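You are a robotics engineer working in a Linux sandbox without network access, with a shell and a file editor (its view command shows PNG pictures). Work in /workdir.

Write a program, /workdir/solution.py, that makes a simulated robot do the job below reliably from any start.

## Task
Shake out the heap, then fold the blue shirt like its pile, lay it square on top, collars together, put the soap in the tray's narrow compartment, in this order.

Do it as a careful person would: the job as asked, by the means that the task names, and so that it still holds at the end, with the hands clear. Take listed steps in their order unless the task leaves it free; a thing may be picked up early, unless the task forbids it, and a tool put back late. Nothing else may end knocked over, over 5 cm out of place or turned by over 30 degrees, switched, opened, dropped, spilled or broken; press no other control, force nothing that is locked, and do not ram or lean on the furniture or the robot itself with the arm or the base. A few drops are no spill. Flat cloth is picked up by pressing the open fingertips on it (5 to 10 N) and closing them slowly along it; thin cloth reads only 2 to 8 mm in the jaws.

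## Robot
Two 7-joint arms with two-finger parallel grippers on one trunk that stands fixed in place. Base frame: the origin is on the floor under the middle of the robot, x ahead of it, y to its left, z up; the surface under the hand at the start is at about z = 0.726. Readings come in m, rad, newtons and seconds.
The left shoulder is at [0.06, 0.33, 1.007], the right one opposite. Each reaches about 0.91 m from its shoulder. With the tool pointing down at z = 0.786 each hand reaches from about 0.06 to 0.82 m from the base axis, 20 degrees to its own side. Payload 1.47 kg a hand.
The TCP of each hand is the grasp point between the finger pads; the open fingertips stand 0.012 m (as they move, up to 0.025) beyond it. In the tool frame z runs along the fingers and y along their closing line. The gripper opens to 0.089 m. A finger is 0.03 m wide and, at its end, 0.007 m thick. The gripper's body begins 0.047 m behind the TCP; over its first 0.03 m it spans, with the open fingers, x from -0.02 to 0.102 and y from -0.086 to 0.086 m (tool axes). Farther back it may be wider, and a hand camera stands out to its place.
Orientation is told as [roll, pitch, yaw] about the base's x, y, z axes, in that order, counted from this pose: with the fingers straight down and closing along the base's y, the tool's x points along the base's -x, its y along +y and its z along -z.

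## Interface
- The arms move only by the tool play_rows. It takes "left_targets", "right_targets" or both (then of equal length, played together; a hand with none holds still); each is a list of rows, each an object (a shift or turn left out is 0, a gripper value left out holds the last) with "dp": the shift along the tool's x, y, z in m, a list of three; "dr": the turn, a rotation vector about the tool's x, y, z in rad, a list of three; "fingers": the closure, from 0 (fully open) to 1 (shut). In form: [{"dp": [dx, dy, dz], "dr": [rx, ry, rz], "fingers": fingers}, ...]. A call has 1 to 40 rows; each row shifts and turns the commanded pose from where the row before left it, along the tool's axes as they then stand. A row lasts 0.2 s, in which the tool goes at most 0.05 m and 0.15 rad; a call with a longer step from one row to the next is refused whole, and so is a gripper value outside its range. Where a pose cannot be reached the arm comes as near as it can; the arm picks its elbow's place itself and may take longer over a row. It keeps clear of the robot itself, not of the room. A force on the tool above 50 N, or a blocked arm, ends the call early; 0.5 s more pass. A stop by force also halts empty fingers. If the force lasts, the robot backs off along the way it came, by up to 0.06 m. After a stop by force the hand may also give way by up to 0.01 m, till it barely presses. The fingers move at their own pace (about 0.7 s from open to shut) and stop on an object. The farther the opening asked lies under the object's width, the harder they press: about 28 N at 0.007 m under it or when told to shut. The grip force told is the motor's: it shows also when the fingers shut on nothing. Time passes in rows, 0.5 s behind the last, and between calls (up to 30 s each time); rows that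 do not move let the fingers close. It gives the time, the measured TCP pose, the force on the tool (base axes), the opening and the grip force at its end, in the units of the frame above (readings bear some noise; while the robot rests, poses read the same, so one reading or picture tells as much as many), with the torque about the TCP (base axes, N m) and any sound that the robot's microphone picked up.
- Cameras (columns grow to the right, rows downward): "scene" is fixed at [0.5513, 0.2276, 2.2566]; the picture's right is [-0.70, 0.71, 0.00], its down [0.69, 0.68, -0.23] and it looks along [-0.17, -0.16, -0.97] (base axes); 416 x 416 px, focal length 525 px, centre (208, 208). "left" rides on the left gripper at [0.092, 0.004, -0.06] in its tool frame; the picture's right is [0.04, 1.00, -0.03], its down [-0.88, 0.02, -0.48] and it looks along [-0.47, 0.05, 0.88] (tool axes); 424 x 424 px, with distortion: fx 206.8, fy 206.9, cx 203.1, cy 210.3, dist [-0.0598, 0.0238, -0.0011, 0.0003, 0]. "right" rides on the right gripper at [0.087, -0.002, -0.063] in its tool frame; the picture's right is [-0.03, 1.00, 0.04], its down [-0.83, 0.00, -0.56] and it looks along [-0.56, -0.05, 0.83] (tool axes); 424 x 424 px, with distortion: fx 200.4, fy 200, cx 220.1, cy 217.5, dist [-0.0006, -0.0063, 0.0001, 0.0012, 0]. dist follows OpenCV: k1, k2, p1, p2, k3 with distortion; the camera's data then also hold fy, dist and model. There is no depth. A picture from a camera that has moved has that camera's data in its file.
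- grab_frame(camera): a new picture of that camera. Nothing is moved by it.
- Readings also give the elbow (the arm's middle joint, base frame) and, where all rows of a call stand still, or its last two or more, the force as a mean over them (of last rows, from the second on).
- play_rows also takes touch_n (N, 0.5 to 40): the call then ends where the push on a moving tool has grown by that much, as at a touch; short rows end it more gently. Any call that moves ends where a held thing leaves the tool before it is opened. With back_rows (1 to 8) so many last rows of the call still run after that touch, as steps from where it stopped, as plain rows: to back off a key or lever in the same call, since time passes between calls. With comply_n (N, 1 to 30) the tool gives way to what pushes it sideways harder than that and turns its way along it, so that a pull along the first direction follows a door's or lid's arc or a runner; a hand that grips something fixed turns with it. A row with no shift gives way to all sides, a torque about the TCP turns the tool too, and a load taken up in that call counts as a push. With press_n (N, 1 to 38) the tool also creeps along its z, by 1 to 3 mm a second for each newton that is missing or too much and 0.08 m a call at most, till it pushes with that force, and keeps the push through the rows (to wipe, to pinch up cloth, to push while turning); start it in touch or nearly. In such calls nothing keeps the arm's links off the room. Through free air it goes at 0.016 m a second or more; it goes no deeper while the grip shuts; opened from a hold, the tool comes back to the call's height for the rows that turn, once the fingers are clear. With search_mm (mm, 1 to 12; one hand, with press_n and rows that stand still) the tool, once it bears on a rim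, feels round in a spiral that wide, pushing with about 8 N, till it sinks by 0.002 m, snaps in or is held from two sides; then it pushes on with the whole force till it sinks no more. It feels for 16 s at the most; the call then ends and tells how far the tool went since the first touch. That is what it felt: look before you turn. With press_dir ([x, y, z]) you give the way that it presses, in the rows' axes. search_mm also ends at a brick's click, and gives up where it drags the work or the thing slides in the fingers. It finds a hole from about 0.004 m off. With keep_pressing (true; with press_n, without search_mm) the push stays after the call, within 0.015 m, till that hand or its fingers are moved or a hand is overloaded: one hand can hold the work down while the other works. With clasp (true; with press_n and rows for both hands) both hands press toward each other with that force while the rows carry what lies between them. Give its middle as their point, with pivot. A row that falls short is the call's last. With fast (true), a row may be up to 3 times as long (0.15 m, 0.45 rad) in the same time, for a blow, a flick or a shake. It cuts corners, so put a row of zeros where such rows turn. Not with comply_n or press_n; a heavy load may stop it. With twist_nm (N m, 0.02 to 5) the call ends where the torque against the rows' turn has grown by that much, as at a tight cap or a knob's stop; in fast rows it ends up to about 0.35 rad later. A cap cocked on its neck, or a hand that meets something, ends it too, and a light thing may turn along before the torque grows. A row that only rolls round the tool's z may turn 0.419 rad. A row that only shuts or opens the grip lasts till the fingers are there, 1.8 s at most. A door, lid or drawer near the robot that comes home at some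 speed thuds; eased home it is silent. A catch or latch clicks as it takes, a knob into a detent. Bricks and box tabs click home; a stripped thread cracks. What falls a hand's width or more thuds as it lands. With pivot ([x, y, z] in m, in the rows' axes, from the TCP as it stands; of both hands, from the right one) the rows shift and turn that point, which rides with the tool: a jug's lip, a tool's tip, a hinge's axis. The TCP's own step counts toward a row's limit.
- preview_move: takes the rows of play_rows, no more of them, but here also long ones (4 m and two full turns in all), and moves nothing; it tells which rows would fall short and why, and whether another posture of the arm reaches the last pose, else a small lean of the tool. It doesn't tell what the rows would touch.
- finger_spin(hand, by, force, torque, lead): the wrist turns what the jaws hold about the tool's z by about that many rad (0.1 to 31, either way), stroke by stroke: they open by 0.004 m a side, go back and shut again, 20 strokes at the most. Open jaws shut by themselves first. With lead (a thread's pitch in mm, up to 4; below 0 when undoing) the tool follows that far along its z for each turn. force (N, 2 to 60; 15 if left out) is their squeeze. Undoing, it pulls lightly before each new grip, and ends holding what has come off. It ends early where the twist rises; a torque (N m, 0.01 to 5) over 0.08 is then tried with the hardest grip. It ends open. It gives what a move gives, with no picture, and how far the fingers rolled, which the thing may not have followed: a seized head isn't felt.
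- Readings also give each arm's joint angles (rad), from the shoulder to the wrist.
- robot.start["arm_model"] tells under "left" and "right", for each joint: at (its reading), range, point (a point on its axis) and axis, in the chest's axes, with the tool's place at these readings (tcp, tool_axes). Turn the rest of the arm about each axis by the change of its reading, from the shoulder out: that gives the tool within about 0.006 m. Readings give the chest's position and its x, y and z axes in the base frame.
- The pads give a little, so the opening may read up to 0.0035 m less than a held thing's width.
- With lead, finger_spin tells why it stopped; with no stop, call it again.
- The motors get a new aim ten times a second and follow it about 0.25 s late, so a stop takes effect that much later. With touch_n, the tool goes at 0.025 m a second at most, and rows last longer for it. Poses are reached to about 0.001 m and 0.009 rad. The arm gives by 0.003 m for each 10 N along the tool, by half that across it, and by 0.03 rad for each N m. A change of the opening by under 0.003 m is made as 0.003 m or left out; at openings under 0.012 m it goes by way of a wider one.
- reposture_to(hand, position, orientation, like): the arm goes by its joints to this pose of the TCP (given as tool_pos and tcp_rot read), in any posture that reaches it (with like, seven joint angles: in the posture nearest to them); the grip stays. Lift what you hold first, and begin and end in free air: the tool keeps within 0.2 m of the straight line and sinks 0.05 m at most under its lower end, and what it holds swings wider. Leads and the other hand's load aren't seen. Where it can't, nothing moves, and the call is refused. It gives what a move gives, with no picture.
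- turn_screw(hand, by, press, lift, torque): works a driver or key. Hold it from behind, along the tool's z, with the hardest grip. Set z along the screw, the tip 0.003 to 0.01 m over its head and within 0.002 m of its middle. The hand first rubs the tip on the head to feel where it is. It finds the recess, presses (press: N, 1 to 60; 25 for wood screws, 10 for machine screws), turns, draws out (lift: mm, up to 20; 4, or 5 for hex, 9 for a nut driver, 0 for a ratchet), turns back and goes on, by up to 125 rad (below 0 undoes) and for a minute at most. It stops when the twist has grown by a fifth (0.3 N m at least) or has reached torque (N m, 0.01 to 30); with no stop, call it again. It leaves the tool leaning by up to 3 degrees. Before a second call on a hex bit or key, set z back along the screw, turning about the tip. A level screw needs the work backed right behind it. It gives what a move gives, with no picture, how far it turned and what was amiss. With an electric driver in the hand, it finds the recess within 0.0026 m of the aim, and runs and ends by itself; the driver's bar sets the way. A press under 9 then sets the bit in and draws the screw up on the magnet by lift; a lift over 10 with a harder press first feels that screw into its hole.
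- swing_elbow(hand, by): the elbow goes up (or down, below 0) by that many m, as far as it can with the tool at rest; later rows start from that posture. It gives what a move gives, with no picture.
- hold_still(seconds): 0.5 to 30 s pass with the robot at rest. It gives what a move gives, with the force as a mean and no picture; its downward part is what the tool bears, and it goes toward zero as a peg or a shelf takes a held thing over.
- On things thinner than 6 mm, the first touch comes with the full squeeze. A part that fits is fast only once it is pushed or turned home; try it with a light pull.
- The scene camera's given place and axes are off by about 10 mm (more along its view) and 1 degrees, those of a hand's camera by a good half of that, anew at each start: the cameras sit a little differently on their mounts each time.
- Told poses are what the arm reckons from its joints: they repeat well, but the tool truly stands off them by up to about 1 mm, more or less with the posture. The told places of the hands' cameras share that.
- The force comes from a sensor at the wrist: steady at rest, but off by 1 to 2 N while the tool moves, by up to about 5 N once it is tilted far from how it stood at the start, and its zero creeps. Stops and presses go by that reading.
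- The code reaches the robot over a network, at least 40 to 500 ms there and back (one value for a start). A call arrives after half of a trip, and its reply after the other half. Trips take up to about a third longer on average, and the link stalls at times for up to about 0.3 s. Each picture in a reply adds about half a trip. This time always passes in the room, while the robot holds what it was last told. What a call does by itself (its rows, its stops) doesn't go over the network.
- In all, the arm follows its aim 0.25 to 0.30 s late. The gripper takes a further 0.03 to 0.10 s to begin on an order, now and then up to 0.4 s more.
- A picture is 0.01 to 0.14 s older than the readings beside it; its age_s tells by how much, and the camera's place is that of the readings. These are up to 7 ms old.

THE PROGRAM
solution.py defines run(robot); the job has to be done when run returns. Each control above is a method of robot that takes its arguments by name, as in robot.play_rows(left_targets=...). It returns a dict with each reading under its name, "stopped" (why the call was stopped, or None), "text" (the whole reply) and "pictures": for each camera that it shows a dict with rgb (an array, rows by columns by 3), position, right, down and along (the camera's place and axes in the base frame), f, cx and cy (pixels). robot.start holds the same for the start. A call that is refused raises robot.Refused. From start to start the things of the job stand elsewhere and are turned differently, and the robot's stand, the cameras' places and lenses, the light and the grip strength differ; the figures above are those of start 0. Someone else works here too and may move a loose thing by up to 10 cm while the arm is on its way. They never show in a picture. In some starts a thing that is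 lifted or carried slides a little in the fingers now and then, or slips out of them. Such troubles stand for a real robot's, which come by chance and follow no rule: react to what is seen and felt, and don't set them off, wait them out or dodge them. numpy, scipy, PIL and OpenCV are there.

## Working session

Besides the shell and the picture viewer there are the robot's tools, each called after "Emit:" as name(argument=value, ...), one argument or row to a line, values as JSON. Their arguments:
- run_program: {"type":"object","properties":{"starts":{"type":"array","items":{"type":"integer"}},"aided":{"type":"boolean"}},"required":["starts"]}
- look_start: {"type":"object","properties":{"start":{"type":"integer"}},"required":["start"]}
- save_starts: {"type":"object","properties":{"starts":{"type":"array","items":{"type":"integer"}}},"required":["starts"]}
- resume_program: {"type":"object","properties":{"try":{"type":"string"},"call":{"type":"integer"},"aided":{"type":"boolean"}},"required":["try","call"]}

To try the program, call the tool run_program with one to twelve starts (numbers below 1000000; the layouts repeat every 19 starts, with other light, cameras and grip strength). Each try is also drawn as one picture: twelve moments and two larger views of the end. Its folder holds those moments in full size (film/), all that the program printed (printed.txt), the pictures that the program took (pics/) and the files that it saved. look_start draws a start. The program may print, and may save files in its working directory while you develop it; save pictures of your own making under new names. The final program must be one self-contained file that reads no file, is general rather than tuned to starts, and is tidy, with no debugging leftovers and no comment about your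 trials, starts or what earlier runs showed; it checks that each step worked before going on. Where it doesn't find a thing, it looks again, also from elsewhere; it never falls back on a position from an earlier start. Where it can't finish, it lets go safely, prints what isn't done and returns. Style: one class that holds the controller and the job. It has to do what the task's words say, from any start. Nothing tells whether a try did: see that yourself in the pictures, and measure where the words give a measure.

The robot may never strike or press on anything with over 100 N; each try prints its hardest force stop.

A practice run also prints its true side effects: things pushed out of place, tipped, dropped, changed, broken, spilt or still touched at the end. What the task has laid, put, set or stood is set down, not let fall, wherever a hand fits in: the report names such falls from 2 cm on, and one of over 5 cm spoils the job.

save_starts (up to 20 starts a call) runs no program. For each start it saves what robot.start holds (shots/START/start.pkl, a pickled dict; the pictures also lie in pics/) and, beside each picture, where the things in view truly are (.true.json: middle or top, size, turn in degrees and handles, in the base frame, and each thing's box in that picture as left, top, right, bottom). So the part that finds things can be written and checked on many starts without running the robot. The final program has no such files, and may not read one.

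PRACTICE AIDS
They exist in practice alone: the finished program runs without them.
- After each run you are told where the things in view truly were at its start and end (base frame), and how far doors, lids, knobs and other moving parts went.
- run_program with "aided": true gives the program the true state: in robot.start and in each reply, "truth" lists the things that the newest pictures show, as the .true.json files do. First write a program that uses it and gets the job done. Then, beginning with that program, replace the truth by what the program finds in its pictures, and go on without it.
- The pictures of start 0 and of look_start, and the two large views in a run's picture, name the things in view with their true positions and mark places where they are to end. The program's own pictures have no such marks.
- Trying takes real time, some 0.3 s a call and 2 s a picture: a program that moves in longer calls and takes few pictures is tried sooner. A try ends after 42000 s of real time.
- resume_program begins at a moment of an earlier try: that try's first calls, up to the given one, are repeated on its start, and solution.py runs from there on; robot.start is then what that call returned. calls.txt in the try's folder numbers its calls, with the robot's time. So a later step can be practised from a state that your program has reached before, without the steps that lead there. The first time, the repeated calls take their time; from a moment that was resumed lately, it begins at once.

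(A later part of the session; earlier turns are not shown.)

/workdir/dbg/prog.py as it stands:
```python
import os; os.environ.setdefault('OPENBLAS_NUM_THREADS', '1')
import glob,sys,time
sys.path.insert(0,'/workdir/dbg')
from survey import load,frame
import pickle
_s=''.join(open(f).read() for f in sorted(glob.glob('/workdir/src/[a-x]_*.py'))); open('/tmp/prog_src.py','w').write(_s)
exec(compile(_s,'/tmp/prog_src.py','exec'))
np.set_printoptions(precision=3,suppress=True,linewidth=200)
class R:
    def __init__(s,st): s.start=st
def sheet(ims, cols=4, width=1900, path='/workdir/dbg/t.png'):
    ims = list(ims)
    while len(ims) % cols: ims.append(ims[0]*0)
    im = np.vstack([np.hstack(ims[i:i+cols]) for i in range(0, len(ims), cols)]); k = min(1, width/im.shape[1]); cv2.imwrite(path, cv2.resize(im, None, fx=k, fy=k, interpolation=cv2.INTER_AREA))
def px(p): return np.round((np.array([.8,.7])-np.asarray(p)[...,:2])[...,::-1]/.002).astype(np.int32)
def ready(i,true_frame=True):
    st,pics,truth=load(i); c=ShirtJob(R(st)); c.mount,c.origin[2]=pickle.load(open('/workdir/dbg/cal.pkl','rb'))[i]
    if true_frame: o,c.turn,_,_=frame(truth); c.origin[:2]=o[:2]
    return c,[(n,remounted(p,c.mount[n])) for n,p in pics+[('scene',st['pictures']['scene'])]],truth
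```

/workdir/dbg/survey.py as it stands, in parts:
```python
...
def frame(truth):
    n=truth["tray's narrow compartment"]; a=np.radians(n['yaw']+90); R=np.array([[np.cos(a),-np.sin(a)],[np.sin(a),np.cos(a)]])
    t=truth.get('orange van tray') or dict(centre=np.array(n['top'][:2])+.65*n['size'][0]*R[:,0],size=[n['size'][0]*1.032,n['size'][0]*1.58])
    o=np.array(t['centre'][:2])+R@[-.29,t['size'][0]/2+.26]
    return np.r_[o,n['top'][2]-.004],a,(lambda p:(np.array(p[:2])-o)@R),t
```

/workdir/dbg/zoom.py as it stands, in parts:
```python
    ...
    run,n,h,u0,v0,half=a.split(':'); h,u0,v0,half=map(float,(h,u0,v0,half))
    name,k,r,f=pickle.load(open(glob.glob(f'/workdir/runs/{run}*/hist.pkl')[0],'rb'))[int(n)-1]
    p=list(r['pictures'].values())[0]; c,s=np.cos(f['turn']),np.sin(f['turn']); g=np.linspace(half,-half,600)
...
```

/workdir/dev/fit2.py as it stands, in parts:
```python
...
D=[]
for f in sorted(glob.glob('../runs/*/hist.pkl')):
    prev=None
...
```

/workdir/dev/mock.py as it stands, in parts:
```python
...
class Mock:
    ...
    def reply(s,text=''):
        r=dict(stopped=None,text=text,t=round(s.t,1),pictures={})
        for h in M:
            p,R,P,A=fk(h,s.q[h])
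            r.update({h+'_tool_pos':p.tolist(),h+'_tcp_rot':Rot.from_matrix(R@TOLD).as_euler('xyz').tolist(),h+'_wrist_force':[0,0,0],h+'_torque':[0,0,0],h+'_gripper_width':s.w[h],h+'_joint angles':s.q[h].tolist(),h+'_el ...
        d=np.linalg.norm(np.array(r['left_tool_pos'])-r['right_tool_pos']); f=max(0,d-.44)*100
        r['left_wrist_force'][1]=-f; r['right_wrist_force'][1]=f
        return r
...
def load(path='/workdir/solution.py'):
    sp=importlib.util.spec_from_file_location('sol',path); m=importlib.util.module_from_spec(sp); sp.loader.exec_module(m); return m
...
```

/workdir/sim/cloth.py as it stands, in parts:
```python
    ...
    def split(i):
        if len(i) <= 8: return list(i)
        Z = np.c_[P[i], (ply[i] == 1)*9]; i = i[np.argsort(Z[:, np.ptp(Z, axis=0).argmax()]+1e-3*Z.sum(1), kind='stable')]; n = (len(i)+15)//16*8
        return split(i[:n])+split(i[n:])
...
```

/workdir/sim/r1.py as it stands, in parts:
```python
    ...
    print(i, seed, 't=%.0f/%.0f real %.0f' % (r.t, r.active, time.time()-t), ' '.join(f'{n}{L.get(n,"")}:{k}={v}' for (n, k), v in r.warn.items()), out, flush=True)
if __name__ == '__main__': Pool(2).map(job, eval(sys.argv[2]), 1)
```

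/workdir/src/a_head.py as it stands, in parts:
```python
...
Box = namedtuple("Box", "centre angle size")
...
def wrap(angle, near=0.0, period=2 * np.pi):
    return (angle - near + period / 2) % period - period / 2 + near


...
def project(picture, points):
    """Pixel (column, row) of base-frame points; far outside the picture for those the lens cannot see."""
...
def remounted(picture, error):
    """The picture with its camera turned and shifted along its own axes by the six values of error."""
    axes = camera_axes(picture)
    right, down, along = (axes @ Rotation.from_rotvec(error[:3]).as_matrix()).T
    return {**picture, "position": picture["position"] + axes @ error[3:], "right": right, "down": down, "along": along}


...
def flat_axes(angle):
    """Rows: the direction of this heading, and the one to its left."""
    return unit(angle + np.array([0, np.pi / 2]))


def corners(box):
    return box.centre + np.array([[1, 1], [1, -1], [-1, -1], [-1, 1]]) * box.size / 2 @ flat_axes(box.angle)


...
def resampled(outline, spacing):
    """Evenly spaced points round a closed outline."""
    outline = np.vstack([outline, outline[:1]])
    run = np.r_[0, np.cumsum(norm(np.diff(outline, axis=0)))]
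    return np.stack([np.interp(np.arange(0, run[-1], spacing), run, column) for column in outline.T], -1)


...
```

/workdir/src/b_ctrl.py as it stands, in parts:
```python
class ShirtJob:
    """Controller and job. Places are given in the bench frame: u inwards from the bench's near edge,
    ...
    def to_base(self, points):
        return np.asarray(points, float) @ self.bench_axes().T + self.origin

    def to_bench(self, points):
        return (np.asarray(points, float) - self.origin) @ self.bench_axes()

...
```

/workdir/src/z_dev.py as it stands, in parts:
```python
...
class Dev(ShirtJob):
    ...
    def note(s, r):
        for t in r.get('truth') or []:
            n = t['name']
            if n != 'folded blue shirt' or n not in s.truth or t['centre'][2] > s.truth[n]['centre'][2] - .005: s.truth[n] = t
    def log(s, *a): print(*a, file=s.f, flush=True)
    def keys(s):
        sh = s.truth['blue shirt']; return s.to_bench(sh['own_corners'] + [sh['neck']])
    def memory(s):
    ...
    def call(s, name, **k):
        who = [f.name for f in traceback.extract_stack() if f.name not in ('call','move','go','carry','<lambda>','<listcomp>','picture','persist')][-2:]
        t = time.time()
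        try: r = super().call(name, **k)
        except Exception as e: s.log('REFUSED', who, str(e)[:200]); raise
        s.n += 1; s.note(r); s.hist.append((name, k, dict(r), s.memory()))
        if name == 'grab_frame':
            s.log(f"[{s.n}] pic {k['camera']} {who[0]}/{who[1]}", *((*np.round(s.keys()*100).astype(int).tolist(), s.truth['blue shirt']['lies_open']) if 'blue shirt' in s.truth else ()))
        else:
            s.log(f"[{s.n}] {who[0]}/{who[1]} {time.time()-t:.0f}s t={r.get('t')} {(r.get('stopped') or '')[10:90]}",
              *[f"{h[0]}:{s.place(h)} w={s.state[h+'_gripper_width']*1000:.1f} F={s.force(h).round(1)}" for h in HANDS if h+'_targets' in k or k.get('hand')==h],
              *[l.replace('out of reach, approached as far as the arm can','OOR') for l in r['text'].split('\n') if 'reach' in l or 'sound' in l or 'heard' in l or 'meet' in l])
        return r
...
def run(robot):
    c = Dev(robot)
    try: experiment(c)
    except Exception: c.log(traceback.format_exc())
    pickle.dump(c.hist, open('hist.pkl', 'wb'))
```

View /workdir/dbg/t.png

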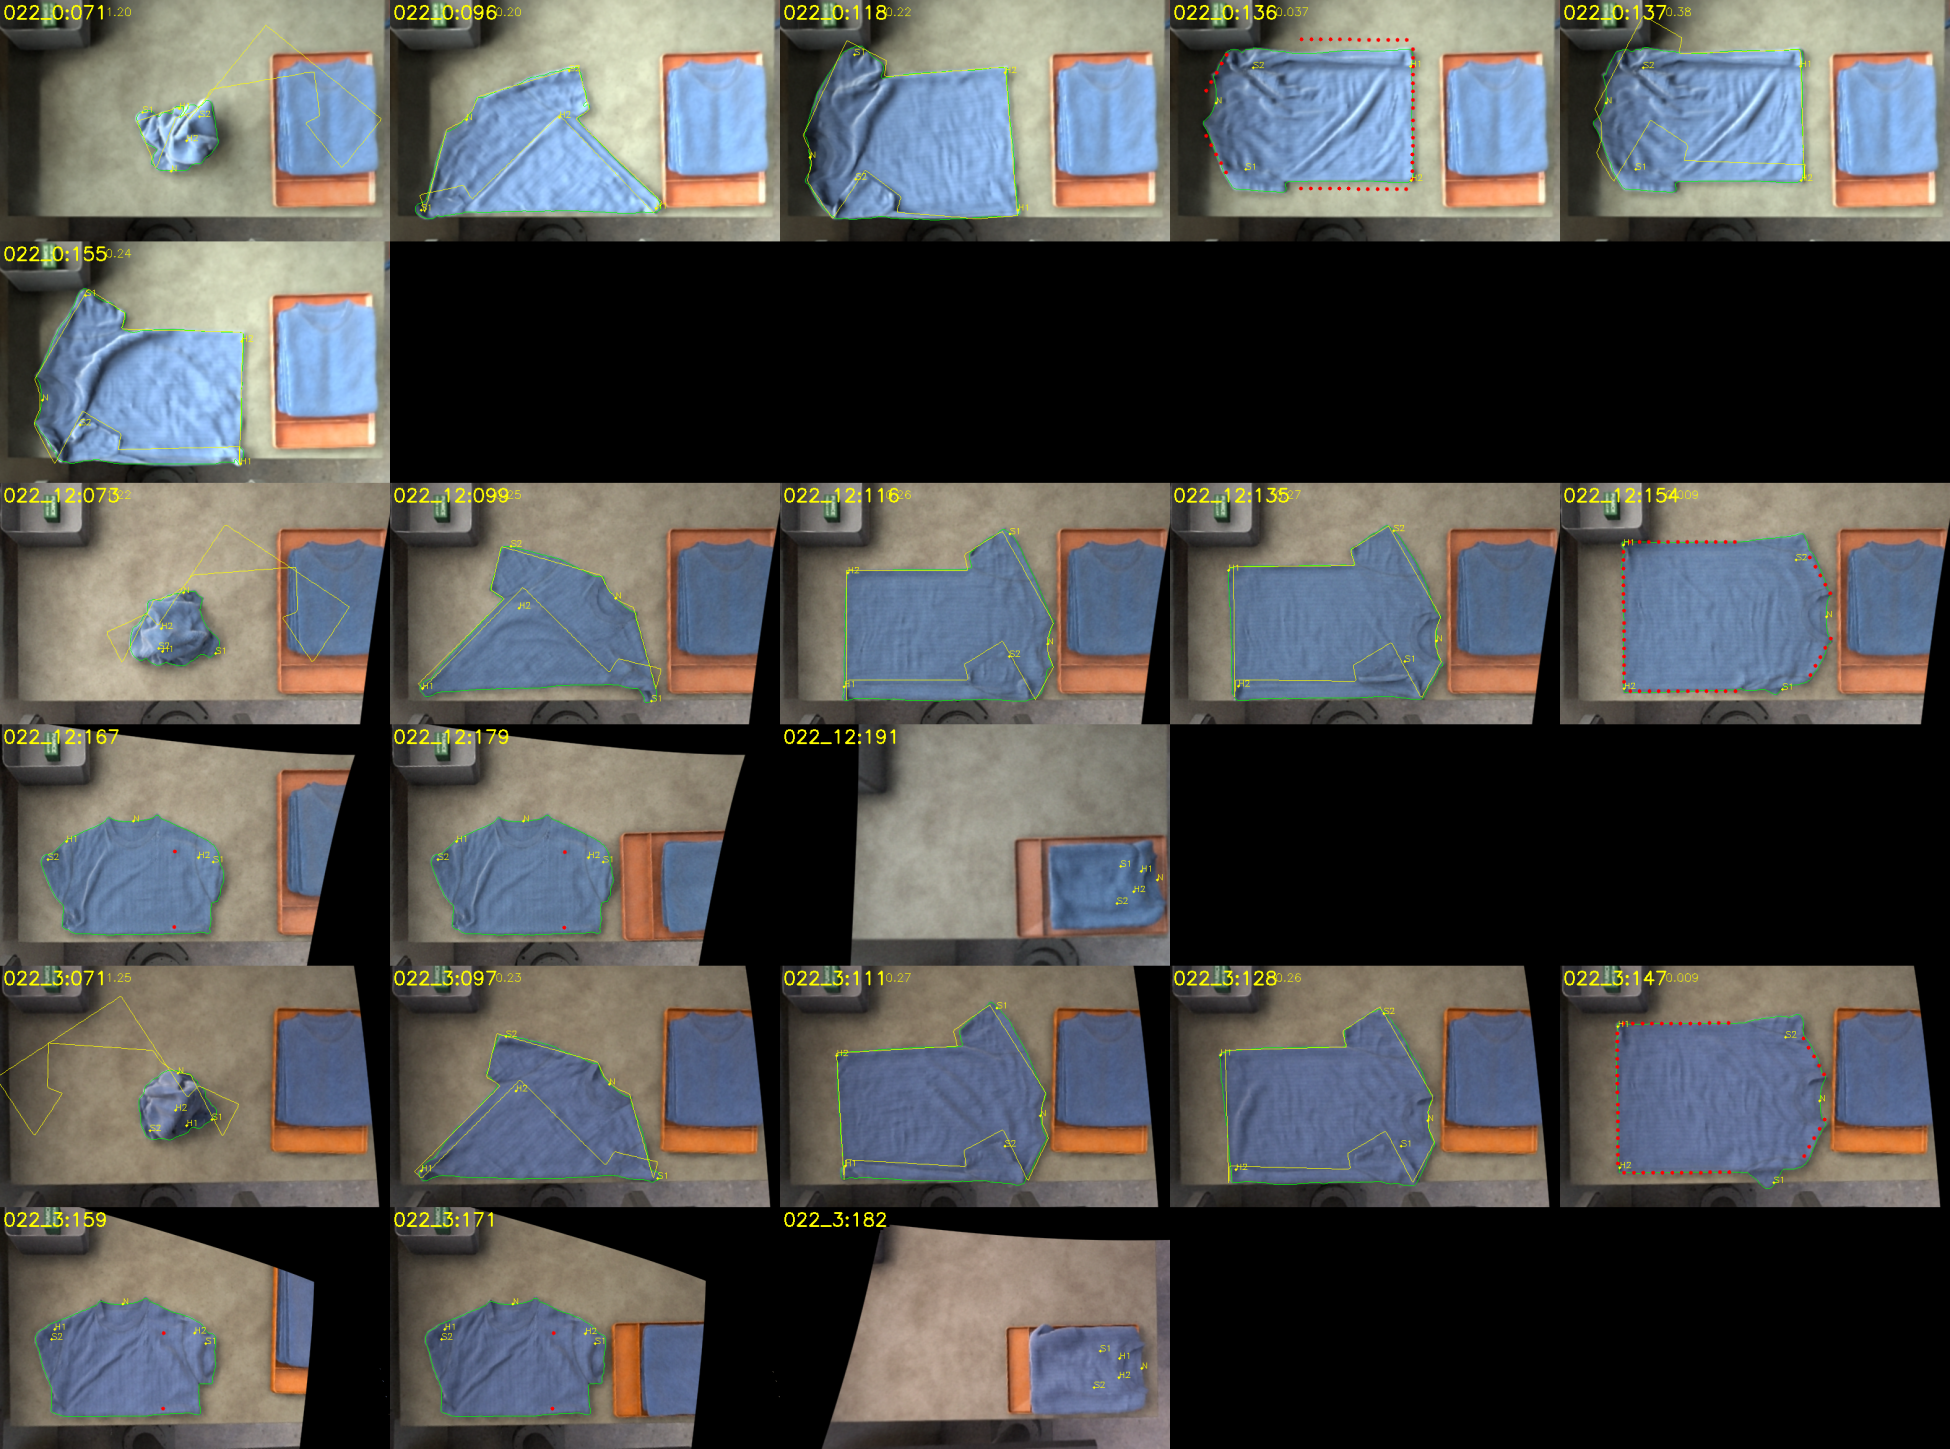

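```bash
cd /workdir; cat > dbg/h.py <<'E'
from prog import *
_H={}
def hist(run):
    d=glob.glob('/workdir/runs/'+run.replace('_','_start'))[0]
    if d not in _H: _H[d]=pickle.load(open(d+'/hist.pkl','rb'))
    return _H[d]
def at(run,n):
    H=hist(run); n=n if n>0 else len(H)+n+1; name,k,r,mem=H[n-1]; c=ShirtJob(R([e[2] for e in H[:n] if 'left_tool_pos' in e[2]][-1]))
    c.__dict__.update({k:Box(*v[1:]) if isinstance(v,tuple) and isinstance(v[0],str) else v for k,v in mem.items()})
    tr={}
    for e in H[:n]:
        for t in e[2].get('truth') or []:
            m=t['name']
            if m!='folded blue shirt' or m not in tr or t['centre'][2]>tr[m]['centre'][2]-.005: tr[m]=t
    return c,(remounted(r['pictures'][k['camera']],c.mount[k['camera']]) if name=='grab_frame' else None),tr
def patch(c,p,centre,half,h,size=480,angle=0):
    o=np.linspace(half,-half,size); g=centre+np.stack(np.meshgrid(o,o,indexing='ij'),-1)@flat_axes(angle)
    return cv2.remap(np.ascontiguousarray(p['rgb'][...,::-1]),project(p,c.to_base(np.dstack([g,np.full(g.shape[:2],h)]))).astype(np.float32),None,cv2.INTER_CUBIC), lambda q: np.int32(np.round(((half-(np.asarray(q)[...,:2]-centre)@flat_axes(angle).T)/(2*half)*(size-1))[...,::-1]))
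def packet(run,n,size=620,marks=True):
    c,p,tr=at(run,n); P=tr['folded blue shirt']; a=wrap(np.radians(P['yaw']+90)-c.turn,c.tray.angle,np.pi); b=Box(c.to_bench(P['centre'])[:2],a,np.array([.372,.286]))
    im,f=patch(c,p,b.centre,.25,.058,size,a); S=tr['blue shirt']; loc=lambda q:(c.to_bench(q)[...,:2]-b.centre)@flat_axes(a).T
    if marks:
        for q in resampled(corners(b),.02): cv2.circle(im,f(q).tolist(),1,(0,0,255),-1)
        for q in S['corners']: cv2.circle(im,f(c.to_bench([*q[:2],0])).tolist(),3,(0,255,0),-1)
        for q in S['own_corners']+[S['neck']]: cv2.circle(im,f(c.to_bench(q)).tolist(),2,(0,255,255),-1)
    cv2.putText(im,f'{run}:{n}',(5,20),0,.6,(0,255,255),2); return im
if __name__=='__main__':
    sheet([packet(a.split(':')[0],int(a.split(':')[1])) for a in sys.argv[2:]],int(sys.argv[1]))
E
cat > lg <<'E'
#!/bin/bash
# lg RUN FROM [TO]
awk -v a=$2 -v b=${3:-9999} 'match($0,/^\[[0-9]+\]/){n=substr($0,2,RLENGTH-2)+0} n>=a&&n<=b' /workdir/runs/${1/_/_start}/log.txt | grep -v "travel/reposture" | sed 's/\[[-0-9]*, [-0-9]*, [-0-9]*\] //g; s/  */ /g; s/ F=/ /g; s/\[ /[/g; s/ \]/]/g; s/\b0\././g; s/the force on the tool changed by as much as was asked; the[ c]*/TOUCH /' | cut -c1-200
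E
chmod +x lg; ./lg 022_12 154; ./lg 022_3 171; cd dbg; python3 - <<'E'
from h import *
for r in ('022_12','022_3'):
    c,p,tr=at(r,-1); print(tr['blue shirt'],tr['folded blue shirt'],c.origin)
print(tr['soap'],tr["tray's narrow compartment"])
ims=[packet('022_12',-1),packet('022_3',-1)]
for r,n in (('022_12',167),('022_3',159),('022_12',154),('022_3',147)):
    c,p,tr=at(r,n); ims.append(patch(c,p,np.array([.25,.2]),.38,.005,620)[0])
sheet(ims,3)
E
```

```text
[154] pic left experiment/spread_shirt .87
OUTLINE [.268 .435 -1.568] [3 2 4 4 6 6 6 -3 2 2 2 -1 -2 -1 -1 2 1 1 1 1 15 13 8 4 3 0 6 11 12 9 -3 -1 -1 -1 1 1 3 3 5 5 5 5 3 3 3 3 3 3 3 0]
REFUSED ['travel', 'reposture'] it found no way there; nothing moved
REFUSED ['travel', 'reposture'] it found no way there; nothing moved
[156] pinch/travel 2s t=297.6 l:[.487 .134 .147] w=45.0 [.2 -.6 .6] r:[.049 .132 .139] w=45.0 [-.6 .3 -.6]
[157] fold_across/pinch 11s t=299.2 l:[.487 .131 .008] w=45.0 [-.9 -.5 3.] r:[.054 .132 .001] w=45.0 [.3 . .9]
[158] fold_across/pinch 13s t=300.1 l:[.487 .131 .007] w=45.0 [-.8 -1. 4.2] r:[.054 .132 .001] w=45.3 [-.6 -1.8 5.8]
[159] fold_across/pinch 48s t=303.4 l:[.486 .132 .034] w=3.1 [-.1 -1. .7] r:[.055 .132 .027] w=4.0 [.2 -.1 -.2]
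[160] experiment/fold_across 48s t=306.5 l:[.231 .413 .403] w=3.1 [-.2 -1.3 -.1] r:[.23 -.015 .4] w=4.0 [-.3 .2 -.9]
[161] straighten/reposture 29s t=308.5 r:[.231 -.014 .4] w=4.0 [.1 .4 -1.2]
[162] fold_across/lay 77s t=313.4 l:[.05 .416 .015] w=3.1 [.5 -1.5 1.3] r:[.048 -.015 .016] w=3.7 [.3 .5 .4]
[163] lay/release 26s t=316.1 l:[.05 .416 .154] w=88.7 [-.1 -.8 .2] r:[.049 -.015 .156] w=88.7 [-.4 -.2 -.3]
[167] pic left side_fold_line/look_at .52
LINE [.046 .079] [.29 .077] -.08200000000000074
[169] pic right locate_tray/look_at .52
 find_tray Box(centre=([.285, -.426]), angle=(.0), size=([.518, .336]))
 find_pile Box(centre=([.317, -.429]), angle=(.017239671630410736), size=([.348, .284]))
[171] put_tray/turn_tray 1s t=329.7 r:[.03 -.427 .021] w=88.7 [-.5 -.4 -.4]
[172] put_tray/turn_tray 2s t=331.9 r:[.028 -.426 -.006] w=88.7 [-.1 .4 .]
[173] put_tray/turn_tray 18s t=337.6 r:[.174 -.109 -.005] w=88.7 [-2.7 -.3 1.6]
[174] put_tray/turn_tray 19s t=339.1 r:[.175 -.11 -.004] w=88.7 [.2 -.1 -.3]
[175] put_tray/turn_tray 13s t=340.3 r:[.175 -.11 .145] w=88.7 [-.1 -. .]
[177] pic right locate_tray/look_at .52
 find_tray Box(centre=([.181, -.365]), angle=(-1.5461099823810551), size=([.515, .337]))
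 find_pile Box(centre=([.178, -.399]), angle=(-1.5267072705073361), size=([.352, .279]))
[179] pic left side_fold_line/look_at .52
LINE [.044 .079] [.288 .077] -.08000000000000074
[182] fold_onto_pile/pinch 9s t=353.2 l:[.044 .079 .004] w=60.1 [-.3 -.5 .6] r:[.289 .077 .005] w=60.1 [-.3 -.3 .]
[183] fold_onto_pile/pinch 14s t=354.1 l:[.044 .079 .001] w=60.1 [-1.3 . 3.4] r:[.288 .077 .001] w=60.1 [-.7 -.9 2.6]
[184] fold_onto_pile/pinch 14s t=355.1 l:[.044 .079 -.] w=60.5 [-2.1 .3 6.3] r:[.289 .078 .001] w=60.5 [-1.8 -1.2 5.1]
[185] fold_onto_pile/pinch 80s t=359.0 l:[.044 .08 .027] w=5.6 [.1 -.9 .4] r:[.289 .077 .027] w=6.5 [-.5 -.1 -.3]
[186] experiment/fold_onto_pile 78s t=363.1 l:[.07 -.255 .574] w=5.3 [-. -2.2 .2] r:[.082 -.506 .572] w=6.5 [-.3 2.5 -1.3]
[187] experiment/fold_onto_pile 101s t=368.0 l:[.062 -.256 .073] w=5.3 [-.1 -2. .4] r:[.075 -.509 .075] w=6.5 [.1 1.3 -.1]
[188] fold_onto_pile/release 29s t=371.1 l:[.062 -.256 .213] w=88.7 [-.2 -.9 .4] r:[.075 -.509 .214] w=88.7 [. -.2 -.3]
[191] pic right run/experiment .27
[171] pic left side_fold_line/look_at .5
LINE [.05 .116] [.294 .113] -.056000000000000716
[174] fold_onto_pile/pinch 11s t=322.5 l:[.049 .115 .003] w=60.1 [. . .5] r:[.295 .112 .004] w=60.1 [-.1 -.3 .]
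[175] fold_onto_pile/pinch 14s t=323.3 l:[.05 .115 .001] w=60.1 [-.8 .8 4.2] r:[.294 .112 .001] w=60.1 [-.9 -.1 3.1]
[176] fold_onto_pile/pinch 172s t=330.0 l:[.049 .115 .029] w=6.8 [-.4 -.1 -.3] r:[.294 .112 .03] w=7.6 [. -.2 .5]
[177] experiment/fold_onto_pile 75s t=334.0 l:[.067 -.197 .571] w=6.5 [-1.1 -1.5 -1.3] r:[.079 -.449 .572] w=7.2 [-1.3 -. -1.2]
[178] experiment/fold_onto_pile 100s t=339.5 l:[.063 -.193 .074] w=6.5 [-.1 -.9 .3] r:[.07 -.446 .073] w=7.2 [.1 -.2 .2]
[179] fold_onto_pile/release 41s t=342.1 l:[.062 -.194 .215] w=88.9 [.1 -.3 -.1] r:[.07 -.446 .213] w=88.9 [-.1 -.3 .4]
[182] pic right run/experiment .29
{'name': 'blue shirt', 'centre': [0.492, -0.407, 0.785], 'corners': [[0.376, -0.24, 0.801], [0.376, -0.59, 0.781], [0.618, -0.573, 0.803], [0.622, -0.25, 0.793]], 'top_z': 0.816, 'own_corners': [[0.532, -0.536, 0.777], [0.466, -0.509, 0.788], [0.552, -0.473, 0.785], [0.432, -0.452, 0.772]], 'lies_open': 0.27, 'neck': [0.5, -0.587, 0.773]} {'name': 'folded blue shirt', 'centre': [0.491, -0.413, 0.762], 'size': [0.286, 0.372, 0.02], 'yaw': 179.0, 'tilt': 0, 'foot_top_z': [0.752, 0.772]} [0.343 0.004 0.728]
{'name': 'blue shirt', 'centre': [0.432, -0.416, 0.797], 'corners': [[0.312, -0.253, 0.814], [0.303, -0.603, 0.794], [0.566, -0.594, 0.788], [0.556, -0.268, 0.813]], 'top_z': 0.841, 'own_corners': [[0.466, -0.538, 0.786], [0.404, -0.535, 0.793], [0.491, -0.478, 0.793], [0.374, -0.453, 0.784]], 'lies_open': 0.29, 'neck': [0.431, -0.609, 0.785]} {'name': 'folded blue shirt', 'centre': [0.433, -0.422, 0.773], 'size': [0.286, 0.372, 0.02], 'yaw': -180.0, 'tilt': 0, 'foot_top_z': [0.763, 0.783]} [ 0.27  -0.075  0.74 ]
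{'name': 'soap', 'centre': [0.939, 0.369, 0.756], 'size': [0.079, 0.047, 0.025], 'yaw': -2.0, 'tilt': 0, 'foot_top_z': [0.744, 0.769]} {'name': "tray's narrow compartment", 'top': [0.441, -0.199, 0.744], 'size': [0.289, 0.073], 'yaw': 179.0}
```

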